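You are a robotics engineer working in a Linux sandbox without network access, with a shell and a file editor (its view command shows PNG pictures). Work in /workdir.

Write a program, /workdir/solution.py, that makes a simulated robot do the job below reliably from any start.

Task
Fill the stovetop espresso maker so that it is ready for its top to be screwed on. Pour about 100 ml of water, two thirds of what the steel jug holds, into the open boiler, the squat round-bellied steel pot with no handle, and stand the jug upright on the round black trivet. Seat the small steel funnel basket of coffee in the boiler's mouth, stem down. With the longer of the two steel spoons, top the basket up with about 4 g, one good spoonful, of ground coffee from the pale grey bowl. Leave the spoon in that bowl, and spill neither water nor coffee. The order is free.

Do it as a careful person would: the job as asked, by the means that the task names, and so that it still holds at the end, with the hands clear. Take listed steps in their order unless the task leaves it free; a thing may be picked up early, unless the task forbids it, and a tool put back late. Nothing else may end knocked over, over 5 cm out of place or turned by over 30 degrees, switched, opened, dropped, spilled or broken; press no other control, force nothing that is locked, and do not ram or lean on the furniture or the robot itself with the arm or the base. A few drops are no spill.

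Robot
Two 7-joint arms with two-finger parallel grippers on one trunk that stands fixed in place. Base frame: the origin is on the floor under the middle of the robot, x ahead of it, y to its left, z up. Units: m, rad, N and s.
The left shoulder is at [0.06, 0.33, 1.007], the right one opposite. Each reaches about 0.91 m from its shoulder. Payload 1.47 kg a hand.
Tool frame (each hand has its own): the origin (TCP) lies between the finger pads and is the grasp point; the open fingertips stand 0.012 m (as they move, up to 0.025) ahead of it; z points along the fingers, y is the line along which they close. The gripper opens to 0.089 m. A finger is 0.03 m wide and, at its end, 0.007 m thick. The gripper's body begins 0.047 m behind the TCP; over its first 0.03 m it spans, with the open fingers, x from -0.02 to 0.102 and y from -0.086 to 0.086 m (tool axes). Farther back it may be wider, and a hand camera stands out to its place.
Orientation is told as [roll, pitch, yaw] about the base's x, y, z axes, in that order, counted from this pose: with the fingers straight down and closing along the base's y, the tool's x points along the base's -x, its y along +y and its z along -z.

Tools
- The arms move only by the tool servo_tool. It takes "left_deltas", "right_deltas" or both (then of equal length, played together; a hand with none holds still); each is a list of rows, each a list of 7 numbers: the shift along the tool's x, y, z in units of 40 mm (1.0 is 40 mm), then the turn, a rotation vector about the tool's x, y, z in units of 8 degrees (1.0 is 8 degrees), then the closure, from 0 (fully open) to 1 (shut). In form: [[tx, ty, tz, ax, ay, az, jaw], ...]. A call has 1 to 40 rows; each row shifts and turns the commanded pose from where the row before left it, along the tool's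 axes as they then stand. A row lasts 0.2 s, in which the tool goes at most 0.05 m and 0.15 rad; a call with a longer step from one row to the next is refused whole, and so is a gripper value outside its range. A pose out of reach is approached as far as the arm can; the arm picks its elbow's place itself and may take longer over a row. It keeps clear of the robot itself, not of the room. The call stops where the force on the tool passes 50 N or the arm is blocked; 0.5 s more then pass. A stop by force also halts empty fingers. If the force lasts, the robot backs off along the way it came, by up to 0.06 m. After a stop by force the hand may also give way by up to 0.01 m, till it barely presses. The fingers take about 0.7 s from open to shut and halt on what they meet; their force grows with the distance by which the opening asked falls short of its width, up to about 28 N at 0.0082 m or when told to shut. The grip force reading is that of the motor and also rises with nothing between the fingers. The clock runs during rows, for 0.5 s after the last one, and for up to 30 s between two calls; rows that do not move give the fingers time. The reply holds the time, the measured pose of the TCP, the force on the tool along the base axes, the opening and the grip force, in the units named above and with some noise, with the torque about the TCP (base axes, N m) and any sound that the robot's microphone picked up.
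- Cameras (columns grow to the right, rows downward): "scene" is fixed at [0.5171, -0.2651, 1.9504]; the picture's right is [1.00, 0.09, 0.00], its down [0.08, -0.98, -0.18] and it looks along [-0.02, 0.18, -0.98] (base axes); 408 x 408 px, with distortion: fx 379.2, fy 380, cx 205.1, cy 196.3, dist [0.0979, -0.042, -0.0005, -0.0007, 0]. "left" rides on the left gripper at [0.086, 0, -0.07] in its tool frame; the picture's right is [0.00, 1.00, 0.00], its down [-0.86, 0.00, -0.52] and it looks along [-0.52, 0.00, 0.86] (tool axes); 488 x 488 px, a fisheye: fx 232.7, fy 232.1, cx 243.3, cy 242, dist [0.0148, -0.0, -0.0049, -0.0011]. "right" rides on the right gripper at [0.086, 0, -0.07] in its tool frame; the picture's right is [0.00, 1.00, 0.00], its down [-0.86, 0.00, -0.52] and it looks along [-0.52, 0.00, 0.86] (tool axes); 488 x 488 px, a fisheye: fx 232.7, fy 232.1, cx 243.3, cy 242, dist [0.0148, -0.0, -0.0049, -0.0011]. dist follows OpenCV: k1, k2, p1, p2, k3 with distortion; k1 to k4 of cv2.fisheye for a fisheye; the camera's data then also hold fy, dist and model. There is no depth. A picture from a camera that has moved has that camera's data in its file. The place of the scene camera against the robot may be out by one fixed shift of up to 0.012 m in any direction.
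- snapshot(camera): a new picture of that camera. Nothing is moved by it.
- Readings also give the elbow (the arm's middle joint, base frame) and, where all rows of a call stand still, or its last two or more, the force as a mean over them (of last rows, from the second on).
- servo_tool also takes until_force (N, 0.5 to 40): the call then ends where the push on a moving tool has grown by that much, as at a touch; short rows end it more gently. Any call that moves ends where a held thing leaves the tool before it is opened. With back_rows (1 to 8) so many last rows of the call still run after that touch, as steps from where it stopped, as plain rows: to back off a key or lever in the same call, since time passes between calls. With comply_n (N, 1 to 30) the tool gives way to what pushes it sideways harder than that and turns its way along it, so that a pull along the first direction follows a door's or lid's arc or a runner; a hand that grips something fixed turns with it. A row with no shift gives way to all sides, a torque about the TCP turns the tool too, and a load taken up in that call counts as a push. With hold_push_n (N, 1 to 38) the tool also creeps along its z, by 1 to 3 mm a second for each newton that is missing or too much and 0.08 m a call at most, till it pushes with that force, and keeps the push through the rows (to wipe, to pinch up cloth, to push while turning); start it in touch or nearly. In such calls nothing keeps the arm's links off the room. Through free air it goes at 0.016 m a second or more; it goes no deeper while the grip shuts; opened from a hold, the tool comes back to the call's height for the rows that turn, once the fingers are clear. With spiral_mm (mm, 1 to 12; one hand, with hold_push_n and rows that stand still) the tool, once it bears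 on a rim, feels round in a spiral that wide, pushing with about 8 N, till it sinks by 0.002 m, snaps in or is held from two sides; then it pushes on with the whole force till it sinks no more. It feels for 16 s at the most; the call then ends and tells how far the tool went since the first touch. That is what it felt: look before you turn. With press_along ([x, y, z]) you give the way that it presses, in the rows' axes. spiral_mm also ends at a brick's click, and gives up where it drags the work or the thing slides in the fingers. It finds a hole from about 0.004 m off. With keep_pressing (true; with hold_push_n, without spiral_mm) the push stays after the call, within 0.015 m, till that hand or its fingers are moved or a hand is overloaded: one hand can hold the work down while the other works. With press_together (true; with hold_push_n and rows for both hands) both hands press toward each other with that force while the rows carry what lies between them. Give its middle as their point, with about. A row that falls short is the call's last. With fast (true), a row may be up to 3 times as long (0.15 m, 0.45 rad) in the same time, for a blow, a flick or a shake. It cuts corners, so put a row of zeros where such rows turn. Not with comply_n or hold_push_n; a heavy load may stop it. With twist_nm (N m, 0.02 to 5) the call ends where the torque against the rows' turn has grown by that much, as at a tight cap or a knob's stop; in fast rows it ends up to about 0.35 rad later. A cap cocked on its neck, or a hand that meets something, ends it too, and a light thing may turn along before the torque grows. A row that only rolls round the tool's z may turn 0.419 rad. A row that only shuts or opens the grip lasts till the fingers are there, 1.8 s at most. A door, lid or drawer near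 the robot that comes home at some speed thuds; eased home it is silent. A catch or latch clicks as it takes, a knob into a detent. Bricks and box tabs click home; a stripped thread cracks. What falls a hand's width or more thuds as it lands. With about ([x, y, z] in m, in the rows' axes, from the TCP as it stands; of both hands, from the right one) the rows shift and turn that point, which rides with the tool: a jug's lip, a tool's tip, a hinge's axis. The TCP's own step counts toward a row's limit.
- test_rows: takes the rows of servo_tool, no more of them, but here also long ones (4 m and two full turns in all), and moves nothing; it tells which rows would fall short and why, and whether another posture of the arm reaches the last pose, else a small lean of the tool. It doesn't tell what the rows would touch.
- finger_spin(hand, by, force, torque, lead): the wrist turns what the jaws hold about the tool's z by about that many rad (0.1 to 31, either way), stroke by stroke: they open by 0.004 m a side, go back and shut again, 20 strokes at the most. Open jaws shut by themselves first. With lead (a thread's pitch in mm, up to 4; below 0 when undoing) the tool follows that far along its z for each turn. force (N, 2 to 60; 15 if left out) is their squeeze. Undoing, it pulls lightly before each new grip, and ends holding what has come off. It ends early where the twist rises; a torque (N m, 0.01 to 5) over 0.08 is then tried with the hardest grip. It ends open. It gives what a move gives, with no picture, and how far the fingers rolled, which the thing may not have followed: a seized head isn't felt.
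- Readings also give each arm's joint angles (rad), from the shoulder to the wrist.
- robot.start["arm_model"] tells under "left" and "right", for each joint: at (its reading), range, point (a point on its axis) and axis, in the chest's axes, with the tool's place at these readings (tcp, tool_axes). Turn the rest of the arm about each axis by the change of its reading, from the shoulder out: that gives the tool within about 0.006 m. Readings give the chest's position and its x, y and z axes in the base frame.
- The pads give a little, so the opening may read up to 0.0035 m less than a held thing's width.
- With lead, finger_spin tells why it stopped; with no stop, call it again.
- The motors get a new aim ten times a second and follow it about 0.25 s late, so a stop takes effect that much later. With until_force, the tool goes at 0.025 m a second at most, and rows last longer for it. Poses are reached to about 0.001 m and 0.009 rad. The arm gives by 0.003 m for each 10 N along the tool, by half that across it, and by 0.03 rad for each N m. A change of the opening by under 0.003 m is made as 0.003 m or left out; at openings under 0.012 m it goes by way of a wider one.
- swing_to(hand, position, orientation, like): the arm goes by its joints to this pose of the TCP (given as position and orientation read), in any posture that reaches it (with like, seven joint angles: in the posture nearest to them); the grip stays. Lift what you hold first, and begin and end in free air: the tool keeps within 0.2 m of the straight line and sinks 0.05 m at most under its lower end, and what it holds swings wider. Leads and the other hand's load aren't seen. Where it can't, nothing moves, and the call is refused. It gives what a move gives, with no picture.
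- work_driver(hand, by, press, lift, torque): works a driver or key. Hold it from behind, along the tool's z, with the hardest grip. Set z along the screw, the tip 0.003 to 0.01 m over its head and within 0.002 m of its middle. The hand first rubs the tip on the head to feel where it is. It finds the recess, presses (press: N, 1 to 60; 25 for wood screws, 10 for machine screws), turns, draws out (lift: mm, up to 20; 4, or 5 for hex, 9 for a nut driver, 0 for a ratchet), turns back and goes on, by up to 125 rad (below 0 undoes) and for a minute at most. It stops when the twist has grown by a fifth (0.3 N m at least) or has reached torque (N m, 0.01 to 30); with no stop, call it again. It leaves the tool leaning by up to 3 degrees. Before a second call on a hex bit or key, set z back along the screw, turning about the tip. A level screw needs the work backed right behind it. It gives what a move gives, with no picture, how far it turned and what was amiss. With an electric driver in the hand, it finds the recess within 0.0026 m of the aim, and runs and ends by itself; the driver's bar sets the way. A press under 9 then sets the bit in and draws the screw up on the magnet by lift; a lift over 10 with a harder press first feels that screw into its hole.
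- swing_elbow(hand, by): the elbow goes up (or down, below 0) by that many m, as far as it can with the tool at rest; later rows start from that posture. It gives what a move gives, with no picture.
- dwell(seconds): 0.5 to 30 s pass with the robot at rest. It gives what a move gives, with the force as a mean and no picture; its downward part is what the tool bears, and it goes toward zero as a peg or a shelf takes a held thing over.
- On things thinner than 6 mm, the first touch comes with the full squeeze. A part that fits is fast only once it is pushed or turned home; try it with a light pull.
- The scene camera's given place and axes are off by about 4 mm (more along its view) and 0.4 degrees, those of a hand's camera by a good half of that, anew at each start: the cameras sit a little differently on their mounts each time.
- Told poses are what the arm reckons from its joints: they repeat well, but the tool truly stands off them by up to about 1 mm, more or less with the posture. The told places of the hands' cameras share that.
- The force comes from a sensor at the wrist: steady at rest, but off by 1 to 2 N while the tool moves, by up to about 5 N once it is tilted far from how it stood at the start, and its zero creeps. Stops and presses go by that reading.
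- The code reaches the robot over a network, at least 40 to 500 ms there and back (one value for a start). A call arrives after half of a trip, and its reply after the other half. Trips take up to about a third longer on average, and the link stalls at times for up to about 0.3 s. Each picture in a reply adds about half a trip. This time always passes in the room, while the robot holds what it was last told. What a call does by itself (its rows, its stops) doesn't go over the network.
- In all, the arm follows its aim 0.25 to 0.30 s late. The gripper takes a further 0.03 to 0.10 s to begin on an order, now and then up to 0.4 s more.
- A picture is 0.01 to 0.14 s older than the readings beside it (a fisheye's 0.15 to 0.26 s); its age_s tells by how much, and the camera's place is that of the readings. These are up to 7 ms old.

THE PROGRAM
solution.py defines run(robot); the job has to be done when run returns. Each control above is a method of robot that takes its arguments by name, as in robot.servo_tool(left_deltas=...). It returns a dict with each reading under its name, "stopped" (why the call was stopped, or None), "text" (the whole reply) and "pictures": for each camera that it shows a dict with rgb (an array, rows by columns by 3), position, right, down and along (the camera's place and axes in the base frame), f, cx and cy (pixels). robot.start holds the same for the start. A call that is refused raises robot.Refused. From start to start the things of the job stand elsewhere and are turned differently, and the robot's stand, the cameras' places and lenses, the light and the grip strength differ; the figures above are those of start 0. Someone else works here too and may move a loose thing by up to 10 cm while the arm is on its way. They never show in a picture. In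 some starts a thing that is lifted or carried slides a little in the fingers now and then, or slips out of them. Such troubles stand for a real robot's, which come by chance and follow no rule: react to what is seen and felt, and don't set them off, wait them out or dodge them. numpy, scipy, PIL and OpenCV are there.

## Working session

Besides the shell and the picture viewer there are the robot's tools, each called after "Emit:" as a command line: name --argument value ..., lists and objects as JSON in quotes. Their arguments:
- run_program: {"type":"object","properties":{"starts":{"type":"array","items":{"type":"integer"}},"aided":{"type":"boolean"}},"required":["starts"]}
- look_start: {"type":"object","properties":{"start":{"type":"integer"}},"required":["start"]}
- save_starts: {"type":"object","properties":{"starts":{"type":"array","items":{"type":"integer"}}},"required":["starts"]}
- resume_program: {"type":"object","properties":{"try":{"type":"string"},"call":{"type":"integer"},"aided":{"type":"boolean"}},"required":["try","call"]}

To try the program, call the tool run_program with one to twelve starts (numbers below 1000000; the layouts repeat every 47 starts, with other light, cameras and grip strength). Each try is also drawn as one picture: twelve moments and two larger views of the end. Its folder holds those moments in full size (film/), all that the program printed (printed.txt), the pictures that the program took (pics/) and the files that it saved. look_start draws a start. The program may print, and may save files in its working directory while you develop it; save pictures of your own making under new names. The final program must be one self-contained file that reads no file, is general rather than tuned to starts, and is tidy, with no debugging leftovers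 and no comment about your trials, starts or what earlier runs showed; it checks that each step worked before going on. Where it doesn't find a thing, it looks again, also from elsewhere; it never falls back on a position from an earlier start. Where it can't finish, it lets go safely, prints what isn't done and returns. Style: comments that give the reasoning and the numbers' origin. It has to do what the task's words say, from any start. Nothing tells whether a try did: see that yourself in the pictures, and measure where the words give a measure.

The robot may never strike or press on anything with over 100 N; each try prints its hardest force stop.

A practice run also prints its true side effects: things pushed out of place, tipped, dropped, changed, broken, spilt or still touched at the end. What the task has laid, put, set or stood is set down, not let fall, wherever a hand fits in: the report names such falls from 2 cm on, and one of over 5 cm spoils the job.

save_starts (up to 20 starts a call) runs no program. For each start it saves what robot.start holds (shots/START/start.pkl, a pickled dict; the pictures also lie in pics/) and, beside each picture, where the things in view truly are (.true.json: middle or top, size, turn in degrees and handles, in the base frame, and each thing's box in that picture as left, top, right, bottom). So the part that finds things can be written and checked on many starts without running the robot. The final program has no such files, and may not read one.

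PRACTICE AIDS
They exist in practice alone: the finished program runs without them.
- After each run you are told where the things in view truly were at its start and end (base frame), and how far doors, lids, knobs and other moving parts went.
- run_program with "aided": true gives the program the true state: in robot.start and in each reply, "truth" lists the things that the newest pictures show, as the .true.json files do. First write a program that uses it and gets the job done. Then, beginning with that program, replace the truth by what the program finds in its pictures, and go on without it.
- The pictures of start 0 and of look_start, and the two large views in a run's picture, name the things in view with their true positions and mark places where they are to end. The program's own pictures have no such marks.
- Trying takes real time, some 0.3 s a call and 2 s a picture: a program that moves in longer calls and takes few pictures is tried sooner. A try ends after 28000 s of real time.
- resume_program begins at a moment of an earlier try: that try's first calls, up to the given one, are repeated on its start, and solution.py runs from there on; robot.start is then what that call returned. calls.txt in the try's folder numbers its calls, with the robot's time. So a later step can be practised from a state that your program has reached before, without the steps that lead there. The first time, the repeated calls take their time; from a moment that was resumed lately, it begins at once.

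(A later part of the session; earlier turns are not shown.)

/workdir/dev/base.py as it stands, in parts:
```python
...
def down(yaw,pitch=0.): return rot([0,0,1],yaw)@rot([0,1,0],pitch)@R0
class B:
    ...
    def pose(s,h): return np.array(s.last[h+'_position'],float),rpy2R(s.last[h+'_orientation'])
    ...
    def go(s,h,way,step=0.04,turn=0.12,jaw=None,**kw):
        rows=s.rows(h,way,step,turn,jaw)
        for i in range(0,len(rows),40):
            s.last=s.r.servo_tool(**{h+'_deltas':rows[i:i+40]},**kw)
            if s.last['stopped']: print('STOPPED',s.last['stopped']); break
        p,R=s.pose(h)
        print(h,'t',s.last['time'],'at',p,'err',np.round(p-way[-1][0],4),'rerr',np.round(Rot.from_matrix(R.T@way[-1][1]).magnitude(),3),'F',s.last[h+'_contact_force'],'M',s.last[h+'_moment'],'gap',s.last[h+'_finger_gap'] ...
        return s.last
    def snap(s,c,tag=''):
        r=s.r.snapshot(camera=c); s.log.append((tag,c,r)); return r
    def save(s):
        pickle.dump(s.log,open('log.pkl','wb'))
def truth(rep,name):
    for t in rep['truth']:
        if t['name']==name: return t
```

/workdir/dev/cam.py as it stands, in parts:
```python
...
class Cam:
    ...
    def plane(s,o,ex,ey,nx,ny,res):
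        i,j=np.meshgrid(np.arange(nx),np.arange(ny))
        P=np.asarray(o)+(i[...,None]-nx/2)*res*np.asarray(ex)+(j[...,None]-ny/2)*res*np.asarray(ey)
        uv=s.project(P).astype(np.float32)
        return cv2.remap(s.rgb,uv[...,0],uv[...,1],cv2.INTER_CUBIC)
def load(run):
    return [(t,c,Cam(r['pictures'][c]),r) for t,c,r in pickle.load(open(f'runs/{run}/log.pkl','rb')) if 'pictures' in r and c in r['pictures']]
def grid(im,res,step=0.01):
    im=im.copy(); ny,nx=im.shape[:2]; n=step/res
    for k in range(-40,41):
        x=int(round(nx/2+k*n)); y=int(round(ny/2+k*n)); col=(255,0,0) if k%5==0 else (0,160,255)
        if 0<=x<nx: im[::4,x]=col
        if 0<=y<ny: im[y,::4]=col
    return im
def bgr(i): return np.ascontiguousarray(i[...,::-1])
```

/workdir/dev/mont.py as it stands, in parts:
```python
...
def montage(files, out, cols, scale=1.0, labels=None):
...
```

```bash
cd /workdir; ls runs; cut -c1-250 runs/006_start15/printed.txt | sed 's/ F \[.* q / /' | head -32
```

```text
003_start0
004_start16
005_start15
006_start15
right t 3.1 at [ 0.3507 -0.3497  1.2496] err [ 0.0007  0.0003 -0.0004] rerr 0.005 [0.389, -0.454, -0.271, 1.609, -0.127, 1.965, -2.546]
left t 4.8 at [0.3499 0.2504 1.2501] err [-0.0001  0.0004  0.0001] rerr 0.003 [0.794, -0.431, -0.323, 1.583, -0.14, 1.965, -2.196]
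left t 6.4 at [0.42   0.1998 1.1492] err [ 0.     -0.0002 -0.0008] rerr 0.005 [0.742, -0.3, -0.312, 1.806, -0.093, 1.623, -1.909]
left t 9.2 at [0.42   0.2001 1.1009] err [0.     0.0001 0.0009] rerr 0.002 [0.579, -0.325, -0.188, 1.979, -0.063, 1.48, -0.934]
left t 12.1 at [0.4197 0.1994 1.1498] err [-0.0003 -0.0006 -0.0002] rerr 0.002 [0.426, -0.288, -0.063, 1.81, -0.016, 1.616, 0.063]
left t 14.1 at [0.4202 0.2011 1.0603] err [0.0002 0.0011 0.0003] rerr 0.003 [0.372, -0.621, 0.042, 2.454, -0.162, 0.948, 0.482]
left t 15.8 at [0.462  0.2258 1.0406] err [ 0.     -0.0002 -0.0004] rerr 0.005 [0.37, -0.22, -0.103, 2.061, -0.026, 1.297, 0.274]
left t 18.1 at [0.299  0.0629 1.0447] err [ 0.     -0.0011  0.0007] rerr 0.004 [0.546, -0.424, 0.241, 2.215, 0.103, 1.342, 0.745]
left t 21.8 at [0.6365 0.2284 1.043 ] err [0.0005 0.0004 0.001 ] rerr 0.005 [0.227, 0.393, -0.07, 1.309, 0.028, 1.443, 0.161]
left t 24.7 at [0.6265 0.2276 1.0305] err [ 0.0005 -0.0004 -0.0015] rerr 0.009 [0.272, -0.035, -0.075, 2.14, -0.262, 0.459, 0.389]
left t 27.9 at [ 0.6759 -0.0159  1.0427] err [0.0009 0.0011 0.0017] rerr 0.005 [0.447, 0.438, 0.086, 1.433, -0.068, 0.773, 0.059]
left t 30.0 at [ 0.7051 -0.0286  0.972 ] err [ 0.0001 -0.0016  0.001 ] rerr 0.005 [0.445, 0.552, 0.075, 1.525, -0.086, 0.463, 0.063]
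left t 32.7 at [ 0.704  -0.0268  0.97  ] err [-0.001   0.0002 -0.001 ] rerr 0.34 [0.436, 1.082, 0.216, 0.424, -0.129, 1.471, -0.689]
left t 34.0 at [ 0.7039 -0.0268  0.97  ] err [-0.0311  0.0502  0.014 ] rerr 0.34 [0.436, 1.082, 0.216, 0.426, -0.129, 1.47, -0.689]
left t 35.3 at [ 0.7039 -0.0268  0.97  ] err [-0.0311  0.0202 -0.001 ] rerr 0.636 [0.436, 1.082, 0.216, 0.426, -0.129, 1.47, -0.689]
left t 36.6 at [ 0.7029 -0.0262  0.9711] err [ 0.3439 -0.1502 -0.1229] rerr 0.332 [0.433, 1.075, 0.218, 0.435, -0.129, 1.47, -0.698]
left t 41.2 at [0.4489 0.0644 0.9836] err [-0.0001  0.0004 -0.0004] rerr 0.003 [0.511, 0.206, 0.014, 1.714, 0.147, 1.485, 0.49]
left t 44.5 at [0.3484 0.349  1.25  ] err [-0.0016 -0.001   0.    ] rerr 0.003 [0.401, -0.459, -0.276, 1.609, -0.131, 1.972, 0.103]
right t 47.0 at [ 0.4188 -0.201   1.1505] err [-0.0012 -0.001   0.0005] rerr 0.006 [0.41, -0.288, -0.054, 1.808, -0.01, 1.621, -1.983]
right t 50.5 at [ 0.4198 -0.2001  1.0998] err [-0.0002 -0.0001 -0.0002] rerr 0.006 [0.279, -0.316, 0.056, 1.981, 0.019, 1.48, -1.018]
right t 53.3 at [ 0.4198 -0.1996  1.1495] err [-0.0002  0.0004 -0.0005] rerr 0.008 [0.136, -0.291, 0.171, 1.812, 0.045, 1.616, 0.007]
right t 55.3 at [ 0.4199 -0.2003  1.0897] err [-0.0001 -0.0003 -0.0003] rerr 0.009 [0.094, -0.642, 0.253, 2.367, 0.033, 1.028, 0.314]
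right t 57.0 at [ 0.461  -0.0844  1.0766] err [0.0003 0.0003 0.0006] rerr 0.005 [0.106, -0.035, 0.436, 1.765, 0.01, 1.408, 0.541]
right t 58.4 at [ 0.5301 -0.0844  1.076 ] err [-0.0006  0.0003  0.    ] rerr 0.004 [0.113, 0.199, 0.422, 1.503, -0.084, 1.456, 0.539]
right t 64.3 at [ 0.5302 -0.0845  1.0758] err [-0.0005  0.0002 -0.0002] rerr 0.003 [-0.08, 0.223, 0.651, 1.501, -0.133, 1.463, -2.292]
right t 66.8 at [ 0.4346 -0.0575  1.0064] err [ 0.     -0.0004  0.0004] rerr 0.006 [-0.155, -0.394, 0.901, 2.334, -0.297, 0.763, -1.916]
right t 74.2 at [ 0.5624 -0.3066  1.0879] err [ 0.0014  0.0004 -0.0011] rerr 0.006 [-0.318, 0.094, 0.386, 1.59, -0.03, 1.464, 0.066]
0.5 [[0.13, -0.12, 0.15], [0.15, -0.12, 0.14], [0.15, -0.11, 0.16], [0.12, -0.11, 0.18], [0.13, -0.11, 0.19]] [0.012      0.00489898 0.01854724]
2 [[0.13, -0.09, 0.16], [0.11, -0.09, 0.16], [0.11, -0.09, 0.16], [0.11, -0.11, 0.14], [0.11, -0.09, 0.14]] [0.008      0.008      0.00979796]
4 [[0.1, -0.11, 0.13], [0.14, -0.13, 0.12], [0.17, -0.13, 0.12], [0.14, -0.13, 0.12], [0.12, -0.13, 0.15]] [0.02332381 0.008      0.0116619 ]
```

```bash
cd /workdir; cat > dev/cal.py <<'E'
import sys; sys.path.insert(0,'dev')
from cam import *; from mont import *
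from scipy.optimize import least_squares
from scipy.spatial.transform import Rotation as Rot
import copy
np.set_printoptions(precision=4,suppress=True,linewidth=150)
ZC=0.91
def feats(c):
    res=0.001; n=500
    o=c.hit(c.c+[0,-70],ZC)*0.6+0.4*np.r_[c.pos[:2],ZC]
    im=cv2.cvtColor(c.plane(o,[1,0,0],[0,1,0],n,n,res),cv2.COLOR_RGB2GRAY)
    k,d=cv2.SIFT_create(1500,contrastThreshold=0.02).detectAndCompute(im,None)
    P=np.array([[o[0]+(p.pt[0]-0.25-n/2)*res,o[1]+(p.pt[1]-0.25-n/2)*res,ZC] for p in k])
    return P,d
def calibrate(cams,verbose=True):
    F=[feats(c) for c in cams]; M=[]
    for i in range(len(cams)):
        for j in range(i):
            (P,d),(Q,e)=F[i],F[j]
            mask=(np.linalg.norm(P[:,None]-Q[None],axis=2)<0.02).astype(np.uint8)
            D=2-2*(d/np.linalg.norm(d,axis=1)[:,None])@(e/np.linalg.norm(e,axis=1)[:,None]).T; D[mask==0]=9
            b=D.argmin(1); ok=(D.min(1)<0.12)&(D.argmin(0)[b]==np.arange(len(b)))
            if ok.sum()>5: M.append((i,j,(P[ok]-cams[i].pos)@cams[i].A.T,(Q[b[ok]]-cams[j].pos)@cams[j].A.T))
    def hit(c,r,x):
        pos=c.pos+x[:3]@c.A; d=r@Rot.from_rotvec(x[3:6]).as_matrix()@c.A
        return (pos+d*((ZC+x[6]-pos[2])/d[:,2])[:,None])[:,:2]
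    def res(x): return np.concatenate([(hit(cams[i],a,x)-hit(cams[j],b,x)).ravel() for i,j,a,b in M]+[x[6:]*0.5])*1000
    s=least_squares(res,np.zeros(7),loss='cauchy',f_scale=0.7,x_scale=1e-3)
    if verbose: print('pairs',len(M),'n',sum(len(m[2]) for m in M),'before',np.median(abs(res(np.zeros(7)))),'after',np.median(abs(s.fun)),'x mm/mrad',s.x*1000)
    return s.x
def apply(c,x):
    c=copy.copy(c); c.pos=c.pos+x[:3]@c.A; c.A=Rot.from_rotvec(x[3:6]).as_matrix()@c.A; return c
def loadcal(run):
    L=load(run); X={}
    for h in('left','right'):
        cs=[l[2] for l in L if l[1]==h]
        if len(cs)>1: X[h]=calibrate(cs[:12])
    return [(t,h,apply(c,X[h]) if h in X else c,r) for t,h,c,r in L]
if __name__=='__main__':
    L=load('006_start15')
    for h in('left','right'):
        cs=[l[2] for l in L if l[1]==h]
        calibrate(cs); calibrate(cs[:3]); calibrate(cs[:4]); calibrate(cs[4:]); calibrate(cs[:3:2])
E
time python3 dev/cal.py
```

```text
pairs 82 n 7134 before 1.2090163900287942 after 0.46004981718794635 x mm/mrad [ 0.6786  1.8446  2.7402 -2.3046 -0.7043 -3.9744  0.5449]
pairs 3 n 545 before 2.1096540219355253 after 0.3916599025487466 x mm/mrad [  14.311     3.1322    0.9372   -1.0544   83.9731 -145.7957   -0.438 ]
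pairs 6 n 1168 before 1.539858633723079 after 0.3634219764692692 x mm/mrad [ 1.3951  1.846   1.5905 -0.804   2.2891 -8.0897  0.9005]
pairs 38 n 3817 before 0.8569545135007628 after 0.5117955106450633 x mm/mrad [ 0.0671  0.4617  3.5611 -0.808  -1.1713 -4.15   -0.7298]
pairs 1 n 211 before 2.9267316586544245 after 0.006412354332296921 x mm/mrad [  -0.5318  -87.4008  310.215    46.3304 -383.3069  616.5424    0.    ]
pairs 36 n 2415 before 2.283853843041417 after 0.4469462719837447 x mm/mrad [ 2.5989  0.0009 -4.8412 -2.4983  2.1367 -2.308   0.2732]
pairs 3 n 321 before 2.237253501244596 after 0.27202469502041193 x mm/mrad [ -67.9542   24.7504   14.2091    2.1927 -460.5263  764.8451   -0.0716]
pairs 6 n 695 before 2.0038930503442076 after 0.31609064662974085 x mm/mrad [ 1.0503 -1.0393 -3.7387  1.9838 -3.4643 -3.6352  2.6661]
pairs 10 n 670 before 2.6620593071439713 after 0.3859265299081538 x mm/mrad [ 3.0804 -0.3033 -4.9121 -1.4384  4.0503 -2.2144  0.2333]
pairs 1 n 86 before 4.474552806145366 after 0.019835615723107214 x mm/mrad [   0.6538  -85.697   310.3943 -156.7065 -100.4603  841.9932   -0.    ]
real	0m12.164s
user	0m20.434s
sys	0m0.808s
```

```bash
cd /workdir; sed -i 's/+\[x\[6:\]\*0.5\])\*1000/+[x[:3]*0.6,x[3:6]*0.4,x[6:]*10])*1000/; s/loss=.cauchy.,f_scale=0.7/loss="soft_l1",f_scale=0.5/' dev/cal.py; cat > dev/v2.py <<'E'
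import sys; sys.path.insert(0,'dev')
from cal import *
L=loadcal('006_start15'); pickle.dump(L,open('tmp/L6.pkl','wb'))
for i,l in enumerate(L): print(i,l[0],l[1],l[2].pos)
res=0.00025
a=np.radians(-106); h=np.array([np.cos(a),np.sin(a),0]); n=np.array([-np.sin(a),np.cos(a),0]); Z=np.array([0,0,1.])
ax=np.array([0.526,-0.101,0])-0.017*h
ims=[grid(L[i][2].plane(ax+Z*1.016,h,-n,640,560,res),res) for i in (19,20,21)]
ims.append(grid(L[22][2].plane(ax+Z*0.96,h,-Z,640,560,res),res))
ims.append(grid(L[5][2].plane([0.359,0.064,0.977],[1,0,0],[0,-1,0],640,560,res),res))
ims.append(grid(L[14][2].plane([0.359,0.064,0.977],[1,0,0],[0,-1,0],640,560,res),res))
montage([bgr(i) for i in ims],'tmp/m1.png',3)
E
python3 dev/v2.py
```

```text
pairs 52 n 4492 before 1.5225064090226281 after 0.5043878274471059 x mm/mrad [ 0.6701  1.7864  2.5652 -1.5827 -0.6853 -3.9183  0.9544]
pairs 36 n 2415 before 2.2794045201365853 after 0.4510163472702944 x mm/mrad [ 2.5599 -0.0707 -4.7613 -2.362   1.9686 -2.3218  0.2164]
0 cal left [0.3612 0.1407 1.219 ]
1 cal left [0.4375 0.1192 1.17  ]
2 cal left [0.4977 0.1747 1.2194]
3 cal left [0.4691 0.2002 1.1565]
4 bas left [0.5437 0.2247 1.1101]
5 boi left [0.3815 0.0627 1.1137]
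6 bowl left [0.719  0.2281 1.1119]
7 bowl left [0.6552 0.2258 1.1345]
8 sp left [ 0.7099 -0.0355  1.1434]
9 sp left [ 0.7295 -0.0431  1.0757]
10 sp left [ 0.7228 -0.0939  1.0523]
11 sp left [ 0.7228 -0.094   1.0525]
12 sp left [ 0.7228 -0.094   1.0525]
13 boi left [ 0.7215 -0.0939  1.0533]
14 boi left [0.5478 0.0635 1.0251]
15 cal right [ 0.3589 -0.1361  1.2252]
16 cal right [ 0.4416 -0.1145  1.1747]
17 cal right [ 0.5045 -0.1757  1.2248]
18 cal right [ 0.4727 -0.2027  1.1929]
19 jug right [ 0.5485 -0.0871  1.1514]
20 jug right [ 0.6183 -0.0873  1.1507]
21 jug right [ 0.4458 -0.0579  1.1504]
22 jug right [ 0.3247 -0.0224  1.0178]
23 tr right [ 0.6505 -0.3089  1.1625]
```

View /workdir/tmp/m1.png

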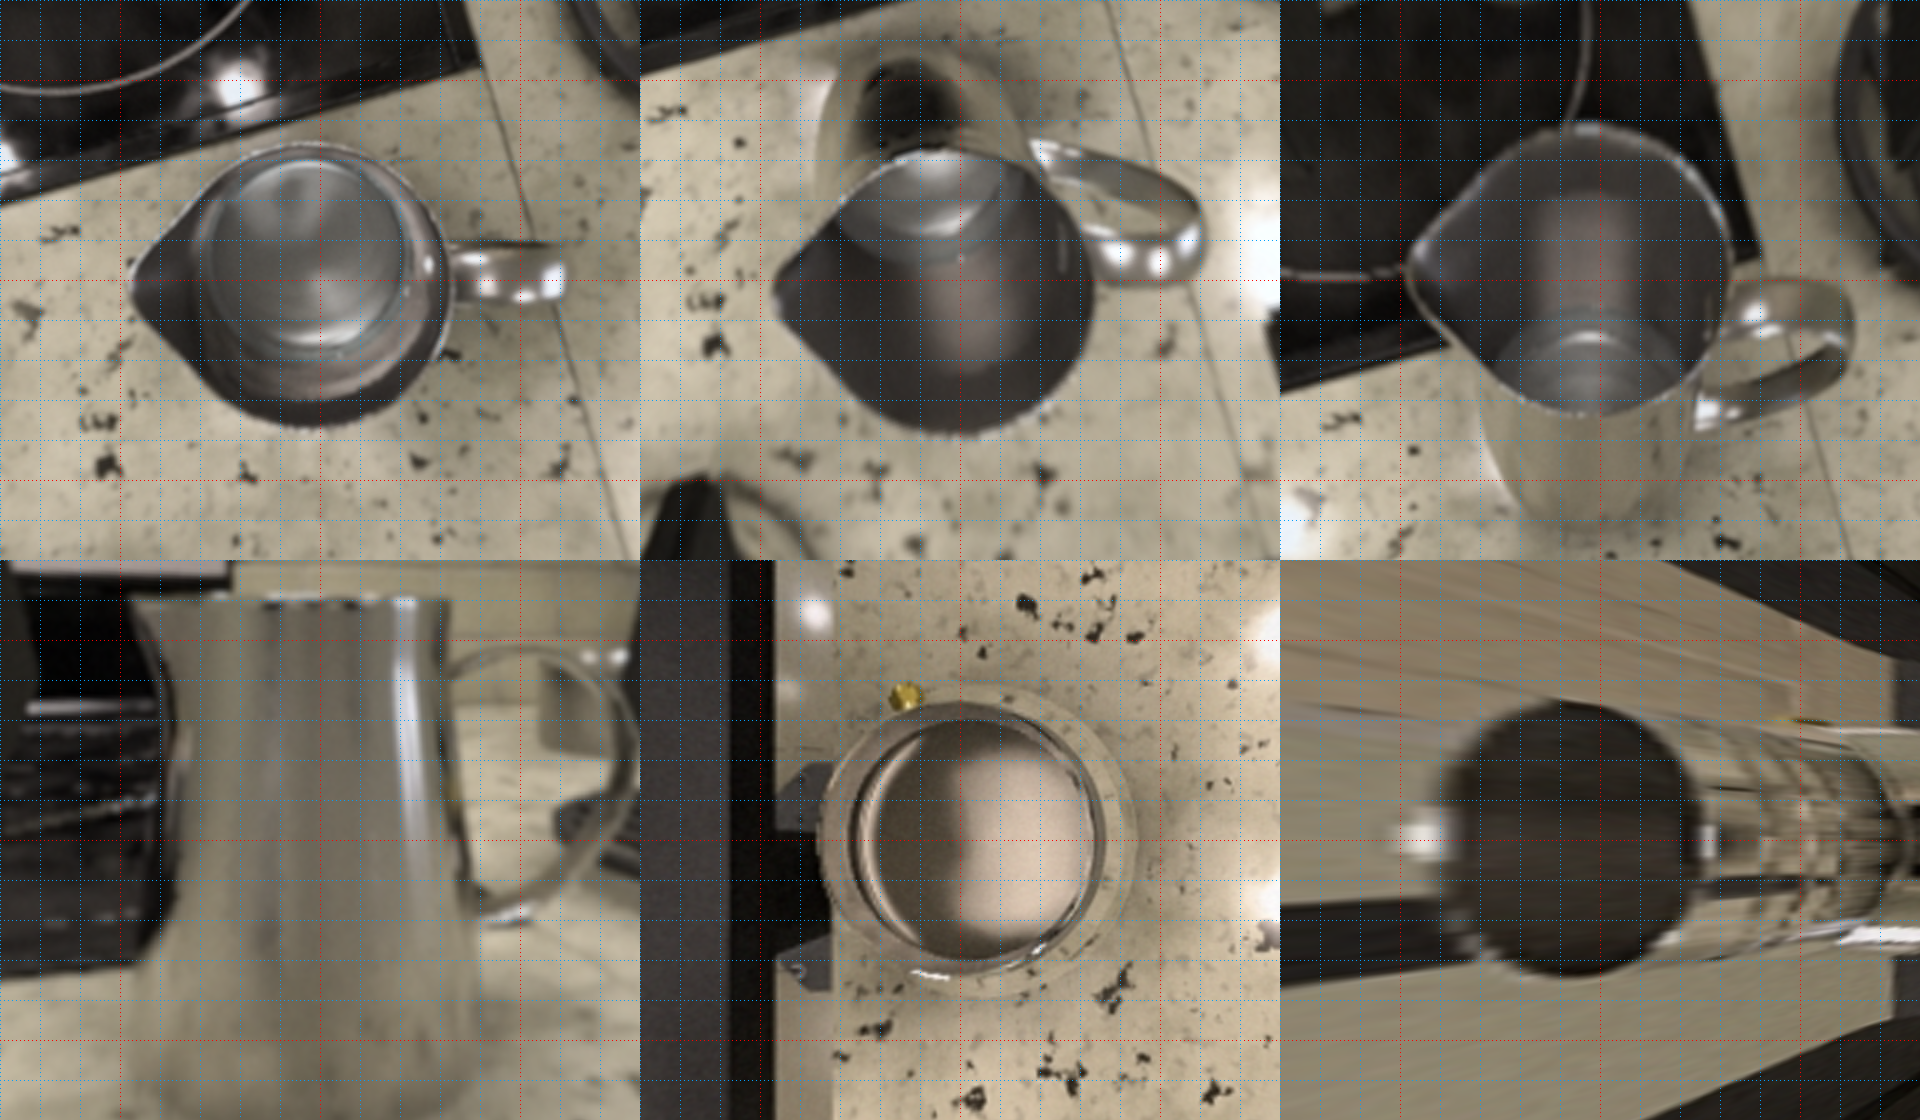

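```bash
cd /workdir; cat > dev/v3.py <<'E'
import sys; sys.path.insert(0,'dev')
from cal import *
L=pickle.load(open('tmp/L6.pkl','rb'))
res=0.00025; Z=np.array([0,0,1.])
a=np.radians(-95); h=np.array([np.cos(a),np.sin(a),0]); n=np.array([-np.sin(a),np.cos(a),0])
sp=np.array([0.735,-0.047,0.921])
ims=[grid(L[i][2].plane(sp,h,-n,900,240,res),res) for i in (8,9,10)]
L4=loadcal('004_start16')
a=np.radians(-8); h=np.array([np.cos(a),np.sin(a),0]); n=np.array([-np.sin(a),np.cos(a),0])
sp=np.array([0.609,0.014,0.921])
ims+=[grid(L4[i][2].plane(sp,h,-n,900,240,res),res) for i in (0,1)]
ims+=[grid(L4[i][2].plane(sp,h,-Z,900,240,res),res) for i in (2,)]
montage([bgr(i) for i in ims],'tmp/m1.png',2)
ims=[grid(L[14][2].plane([0.359,0.064,0.95],[0,1,0],-Z,640,560,res),res)]
ims+=[grid(L[i][2].plane([0.696,0.228,0.972],[1,0,0],[0,-1,0],640,560,res),res) for i in (6,7)]
montage([bgr(i) for i in ims],'tmp/m2.png',3)
print([l[2].pos for l in L4[:3]])
E
python3 dev/v3.py
```

```text
pairs 6 n 799 before 0.9170941203901217 after 0.7160849192876517 x mm/mrad [ -2.4294  -0.4751  -3.9182   0.3903 -15.3107  13.6271  -0.0013]
pairs 28 n 7325 before 0.6369828400895061 after 0.3516966739466332 x mm/mrad [56.2811  0.2376 -4.4968  1.755  -5.62    1.1498 -0.089 ]
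[array([0.5208, 0.0108, 1.0757]), array([0.5609, 0.0114, 1.0347]), array([0.5599, 0.1   , 1.057 ])]
```

View /workdir/tmp/m1.png

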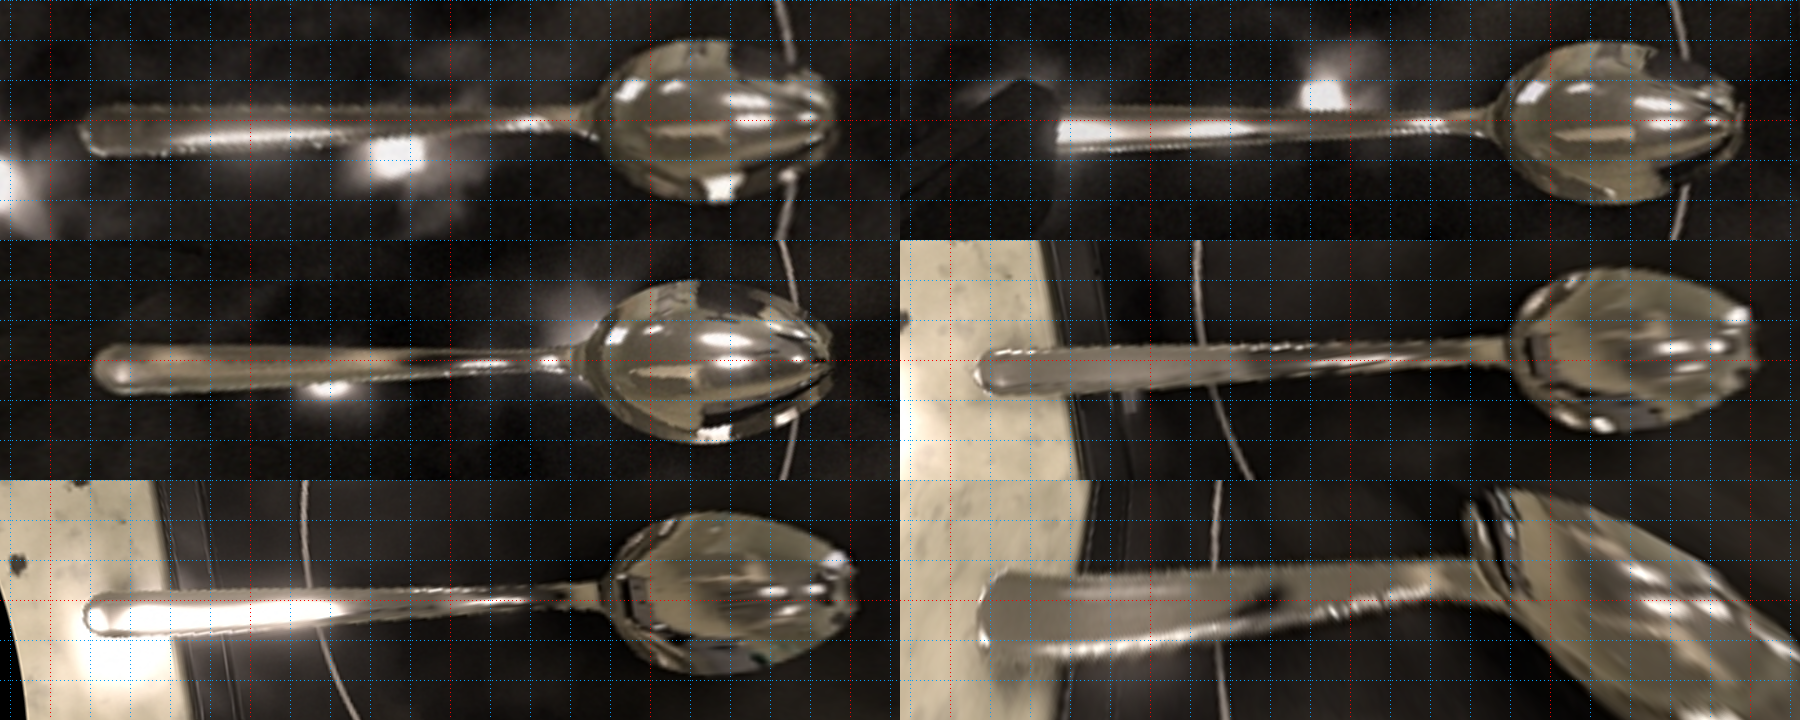

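View /workdir/tmp/m2.png

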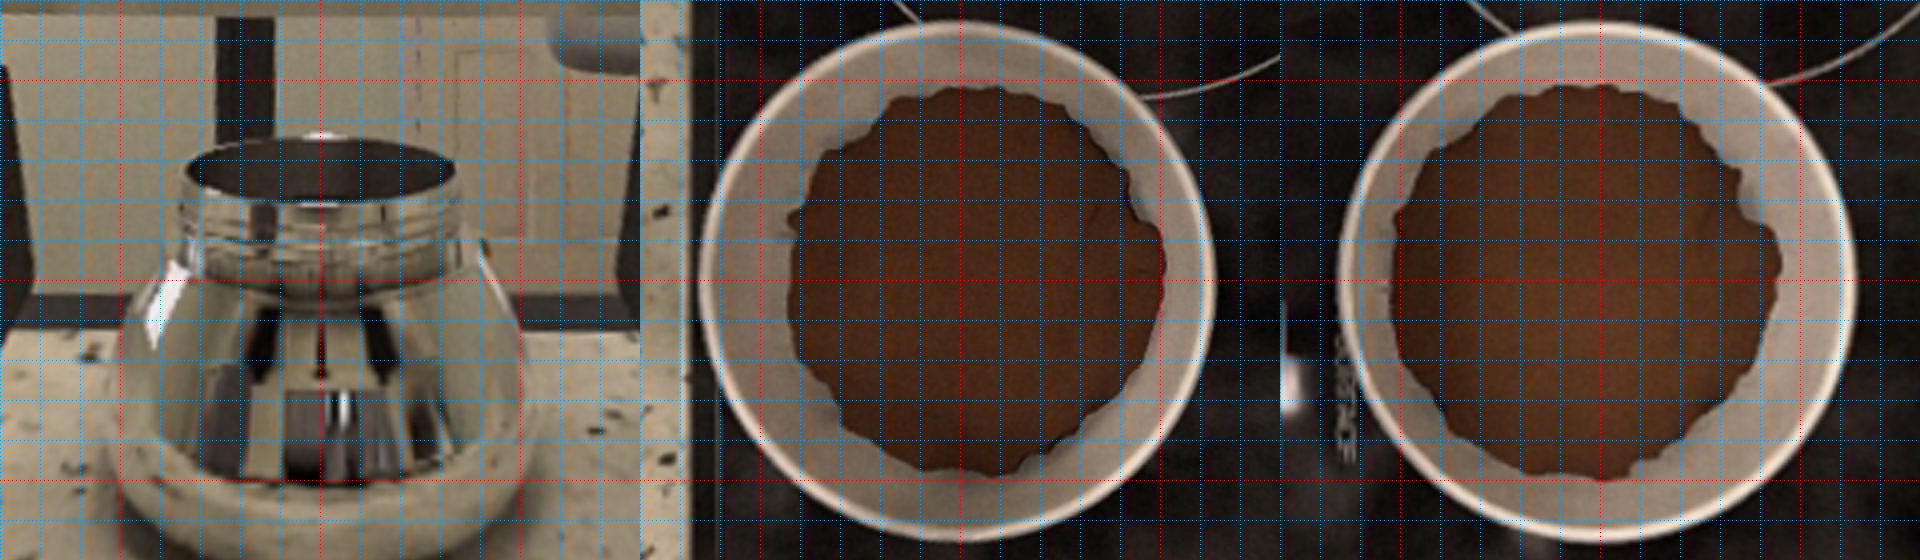

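```bash
cd /workdir; cat > dev/e4.py <<'E'
def run(robot):
    b=B(robot); st=robot.start; pi=np.pi; Z=np.array([0,0,1.]); rad=np.radians
    T={t['name']:t for t in st['truth']}
    sp=np.array(T['spoon']['centre']); bowl=np.array(T['cereal bowl']['centre']); bas=np.array(T['coffee funnel basket']['centre'])
    sy=rad(T['spoon']['yaw']); d=np.array([np.cos(sy),np.sin(sy),0])
    def sn(h,tag):
        r=b.snap(h,tag); r['pose']=b.pose('left'); 
        t=truth(r,'spoon'); print('   ',tag,t and (t['centre'],t['yaw'],t['tilt'],t['foot_top_z']))
    def W(): print('   W',robot.dwell(seconds=1.5)['left_mean force'])
    beta=rad(25)
    G=down(sy+pi,beta)
    g=sp-0.045*d; g[2]=0.912
    tcp=g-0.02*G[:,2]; tcp[2]=0.912+0.025*np.cos(beta)+0.015*np.sin(beta)
    b.go('right',[([0.45,-0.25,1.2],down(-0.8)),([0.55,-0.15,1.1],down(rad(-120),0)),([0.60,-0.09,1.03],down(rad(-100+180),-0.0) if 0 else down(rad(-100),0.3))]); sn('right','sp')
    b.go('left',[([0.4,0.2,1.2],down(1.5)),(tcp+Z*0.15,G),(tcp+Z*0.01,G)],jaw=0.6); sn('left','pre')
    r=b.go('left',[(tcp-Z*0.01,G)],step=0.002,until_force=3); print(r['text'][:300])
    p,_=b.pose('left'); print('touch',p-tcp)
    b.go('left',[(p+Z*0.0025,G)])
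    b.go('left',[(p+Z*0.0025,G)],jaw=1.0); sn('left','grip')
    p,R=b.pose('left')
    b.go('left',[(p+Z*0.10,G)],step=0.02); sn('left','lift'); sn('right','lift')
    b.go('right',[([0.58,-0.15,1.1],down(rad(-100),0.3)),([0.56,-0.13,1.09],down(rad(-100),1.2))]); sn('right','side')
    # spoon frame: head centre
    head=sp+0.065*d; head[2]=0.922
    hl=R.T@(head-p); print('head in tool',hl)
    az=rad(-9); e=np.array([np.cos(az),np.sin(az),0])
    def at(x,z,pitch):
        Q=down(az+pi,beta-rad(pitch)); c=np.array([bowl[0],bowl[1],z])+x*e
        return (c-Q@hl,Q)
    b.go('left',[at(-0.02,1.05,0)]); sn('left','over'); W()
    b.go('right',[([0.6,-0.05,1.12],down(rad(-100),1.0)),([0.62,0.1,1.10],down(rad(-100),1.0))]); sn('right','over')
    b.go('left',[at(-0.02,0.99,40)],step=0.02); sn('left','a')
    b.go('left',[at(-0.012,0.95,40)],step=0.005); sn('left','b'); sn('right','b')
    b.go('left',[at(0.012,0.942,28)],step=0.005); sn('left','c'); sn('right','c')
    b.go('left',[at(0.02,0.955,14),at(0.018,0.975,0)],step=0.005,turn=0.05); sn('left','d'); sn('right','d')
    b.go('left',[at(-0.02,1.05,0)],step=0.01); sn('left','e'); sn('right','e'); W()
    for pch in (15,25,35,45,55,65):
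        b.go('left',[at(-0.02,1.02,pch)],step=0.01,turn=0.05); sn('left','p%d'%pch)
    sn('right','end')
    b.save()
E
cat dev/base.py dev/e4.py > solution.py
```

```text
(no output)
```

Emit:
run_program --starts '[16]' --aided true

```text
start 16: the program ran to its end; ended at 57 s after 46 calls; force stops 0; side effects: none; picture: runs/007_start16/film.png
truly, at the start (base frame, m): steel milk jug middle [0.345, -0.155, 0.965], turned -12.0 degrees; espresso maker boiler middle [0.336, 0.097, 0.944], turned -179.0 degrees; trivet top [0.562, -0.252, 0.928], turned -122.0 degrees; coffee funnel basket middle [0.395, 0.309, 0.941], turned -65.0 degrees; moka pot top [0.336, 0.097, 0.914], turned -179.0 degrees; spoon middle [0.609, 0.014, 0.921], turned -8.0 degrees; cereal bowl middle [0.646, 0.235, 0.942], turned 112.0 degrees
truly, at the end (base frame, m): steel milk jug middle [0.345, -0.155, 0.965], turned -12.0 degrees; espresso maker boiler middle [0.336, 0.097, 0.944], turned -179.0 degrees; trivet top [0.562, -0.252, 0.928], turned -122.0 degrees; coffee funnel basket middle [0.395, 0.309, 0.941], turned -65.0 degrees; moka pot top [0.336, 0.097, 0.914], turned -179.0 degrees; spoon middle [0.609, 0.017, 0.921], turned -10.0 degrees; cereal bowl middle [0.646, 0.235, 0.942], turned 112.0 degrees; espresso maker lid middle [0.86, 0.172, 1.029], turned to -0.0 degrees (shut 0.0, open 108.0); espresso maker top middle [0.86, 0.171, 0.972], turned -90.0 degrees; trivet middle [0.562, -0.252, 0.919], turned -122.0 degrees; swing-top jar clasp middle [0.981, 0.281, 1.005], turned to 33.0 degrees (shut 0.0, open 75.0); swing-top jar lid middle [0.923, 0.454, 1.019], turned to 192.0 degrees (shut 0.0, open 192.0); swing-top coffee jar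 middle [0.959, 0.347, 0.977], turned -71.0 degrees
truly, parts that move: espresso maker lid turns from 0 (shut) to 108 (open) degrees: -0 at the start, -0 to -0 on the way, -0 at the end; cloth cupboard drawer slides from 0 (shut) to 475 (open) mm: 0 at the start, 0 to 0 on the way, 0 at the end; swing-top jar clasp turns from 0 (shut) to 75 (open) degrees: 33 at the start, 33 to 33 on the way, 33 at the end; swing-top jar lid turns from 0 (shut) to 192 (open) degrees: 192 at the start, 192 to 192 on the way, 192 at the end
.609, 0.017, 0.921], -10.0, 4, [0.911, 0.931])
left t 38.4 at [0.5645 0.2486 1.0178] err [-0.0004 -0.      0.0002] rerr 0.011 F [-0.2, 0.4, -0.1] M [-0.06, -0.03, 0.01] gap 0.0 22.4 q [0.358, 0.169, -0.218, 1.681, 0.038, 1.358, -0.024]
    c ([0.609, 0.017, 0.921], -10.0, 4, [0.911, 0.931])
    c ([0.609, 0.017, 0.921], -10.0, 4, [0.911, 0.931])
left t 41.7 at [0.5474 0.2514 0.9968] err [ 0.0007 -0.0001 -0.0007] rerr 0.007 F [1.2, -1.4, 2.5] M [0.22, 0.33, 0.08] gap 0.0 22.2 q [0.358, -0.222, -0.192, 2.351, -0.089, 0.565, 0.072]
    d ([0.609, 0.017, 0.921], -10.0, 4, [0.911, 0.931])
    d ([0.609, 0.017, 0.921], -10.0, 4, [0.911, 0.931])
left t 44.6 at [0.5089 0.2575 1.0727] err [-0.0003  0.0001  0.0002] rerr 0.005 F [1.0, -1.4, 2.1] M [0.22, 0.27, 0.07] gap 0.0 23.5 q [0.391, -0.417, -0.201, 2.293, -0.127, 0.824, 0.093]
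    e ([0.609, 0.017, 0.921], -10.0, 4, [0.911, 0.931])
    e ([0.609, 0.017, 0.921], -10.0, 4, [0.911, 0.931])
   W [1.12, -1.37, 2.12]
left t 49.0 at [0.519  0.256  1.0728] err [0.0001 0.0001 0.0003] rerr 0.004 F [0.6, -0.3, 0.9] M [0.04, 0.1, 0.01] gap 0.0 22.6 q [0.407, -0.197, -0.223, 1.993, -0.051, 1.164, 0.044]
    p15 ([0.609, 0.017, 0.921], -10.0, 4, [0.911, 0.931])
left t 50.7 at [0.5294 0.2545 1.0903] err [-0.0001  0.0003 -0.0003] rerr 0.008 F [0.1, 0.1, 0.0] M [-0.02, 0.01, 0.01] gap 0.0 22.8 q [0.401, -0.005, -0.239, 1.691, -0.005, 1.459, 0.007]
    p25 ([0.609, 0.017, 0.921], -10.0, 4, [0.911, 0.931])
left t 52.4 at [0.544  0.2523 1.1065] err [ 0.0009  0.0002 -0.    ] rerr 0.005 F [-0.2, 0.7, -0.9] M [-0.11, -0.02, 0.03] gap 0.0 23.0 q [0.365, 0.227, -0.251, 1.339, 0.054, 1.754, -0.038]
    p35 ([0.609, 0.017, 0.921], -10.0, 4, [0.911, 0.931])
left t 54.1 at [0.5591 0.2494 1.1201] err [-0.0001 -0.0001  0.0002] rerr 0.004 F [-0.8, 1.2, -1.0] M [-0.16, -0.07, 0.06] gap 0.0 23.1 q [0.281, 0.574, -0.246, 0.78, 0.113, 2.145, -0.061]
    p45 ([0.609, 0.017, 0.921], -10.0, 4, [0.911, 0.931])
left t 55.4 at [0.5625 0.2486 1.1212] err [-0.0149  0.002  -0.0089] rerr 0.137 F [-0.7, 1.5, -1.5] M [-0.21, -0.03, 0.09] gap 0.0 22.2 q [0.208, 0.81, -0.218, 0.36, 0.154, 2.367, -0.044]
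    p55 ([0.609, 0.017, 0.921], -10.0, 4, [0.911, 0.931])
left t 56.5 at [0.5621 0.2487 1.1212] err [-0.0349  0.0052 -0.0159] rerr 0.309 F [-0.9, 1.4, -1.3] M [-0.19, -0.06, 0.08] gap 0.0 22.5 q [0.208, 0.808, -0.218, 0.361, 0.154, 2.367, -0.044]
    p65 ([0.609, 0.017, 0.921], -10.0, 4, [0.911, 0.931])
    end ([0.609, 0.017, 0.921], -10.0, 4, [0.911, 0.931])
```

```bash
cd /workdir; R=$(ls runs | tail -1); cut -c1-250 runs/$R/printed.txt | sed 's/ M \[.* gap / gap /; s/ q .*//' | head -36;  python3 -c "
import sys; sys.path.insert(0,'dev')
from cam import *; from mont import *
L=load('$R')
montage([bgr(l[2].rgb[:400,44:444]) for l in L],'tmp/m1.png',6,0.85,[l[0]+l[1][0] for l in L])
"
```

```text
right t 5.0 at [ 0.6004 -0.0906  1.0313] err [ 0.0004 -0.0006  0.0013] rerr 0.006 F [-0.9, -0.2, 1.1] gap 0.0888 0.0
    sp ([0.609, 0.014, 0.921], -8.0, 0, [0.912, 0.93])
left t 12.1 at [0.5555 0.0216 0.9497] err [-0.0006  0.0002 -0.0013] rerr 0.003 F [0.9, -1.5, 2.3] gap 0.0356 0.0
    pre ([0.609, 0.014, 0.921], -8.0, 0, [0.912, 0.93])
STOPPED stopped in row 8 (left hand): the force on the tool changed by as much as was asked; the commanded pose now lies on the row's line, as far along as the tool got
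left t 14.6 at [0.5557 0.021  0.9405] err [-0.0004 -0.0004  0.0095] rerr 0.003 F [1.0, -1.1, 3.0] gap 0.0356 0.0
time: 14.6
left_position: [0.5557, 0.021, 0.9405]
left_orientation: [0.003, 0.435, 3.004]
left_contact_force: [1.0, -1.1, 3.0]
left_moment: [0.22, 0.3, 0.08]
left_finger_gap: 0.0356
left_finger_force: 0.0
left_joint angles: [0.532, 0.175, 0.066, 2.047, -0.375, 0.555, 0.742]
left_elbow: [0.1471, 0.27
touch [-0.00036783 -0.00043913 -0.00049697]
left t 15.5 at [0.5556 0.0205 0.9424] err [-0.0001 -0.0005 -0.0006] rerr 0.005 F [1.1, -1.3, 2.1] gap 0.0356 0.0
left t 16.9 at [0.556  0.0223 0.9447] err [0.0003 0.0013 0.0017] rerr 0.003 F [1.5, -1.2, 4.6] gap 0.0 22.7
    grip ([0.61, 0.017, 0.921], -10.0, 4, [0.911, 0.931])
left t 18.9 at [0.5556 0.0214 1.044 ] err [-0.0004 -0.0009 -0.0007] rerr 0.003 F [1.0, -1.3, 2.2] gap 0.0 22.7
    lift ([0.609, 0.017, 0.921], -10.0, 4, [0.911, 0.931])
    lift ([0.609, 0.017, 0.921], -10.0, 4, [0.911, 0.931])
right t 22.2 at [ 0.5605 -0.13    1.09  ] err [0.0005 0.     0.    ] rerr 0.005 F [-3.2, 0.3, 1.7] gap 0.0888 0.1
    side ([0.609, 0.017, 0.921], -10.0, 4, [0.911, 0.931])
head in tool [0.0980236  0.00075394 0.07058399]
left t 25.3 at [0.5096 0.2567 1.073 ] err [ 0.0004 -0.0007  0.0005] rerr 0.008 F [0.9, -1.4, 2.2] gap 0.0 22.5
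    over ([0.609, 0.017, 0.921], -10.0, 4, [0.911, 0.931])
   W [1.03, -1.43, 2.15]
right t 30.5 at [0.6204 0.0986 1.1006] err [ 0.0004 -0.0014  0.0006] rerr 0.008 F [-2.7, 0.3, 1.6] gap 0.0888 0.0
    over ([0.609, 0.017, 0.921], -10.0, 4, [0.911, 0.931])
left t 33.4 at [0.5507 0.2517 1.0835] err [-0.0002  0.0009 -0.    ] rerr 0.004 F [-0.6, 0.9, -0.9] gap 0.0 22.4
    a ([0.609, 0.017, 0.921], -10.0, 4, [0.911, 0.931])
left t 36.1 at [0.5579 0.25   1.0431] err [-0.0009  0.0004 -0.0004] rerr 0.002 F [-0.5, 1.0, -0.8] gap 0.0 22.7
    b ([0.609, 0.017, 0.921], -10.0, 4, [0.911, 0.931])
    b ([0.609, 0.017, 0.921], -10.0, 4, [0.911, 0.931])
left t 38.4 at [0.5645 0.2486 1.0178] err [-0.0004 -0.      0.0002] rerr 0.011 F [-0.2, 0.4, -0.1] gap 0.0 22.4
```

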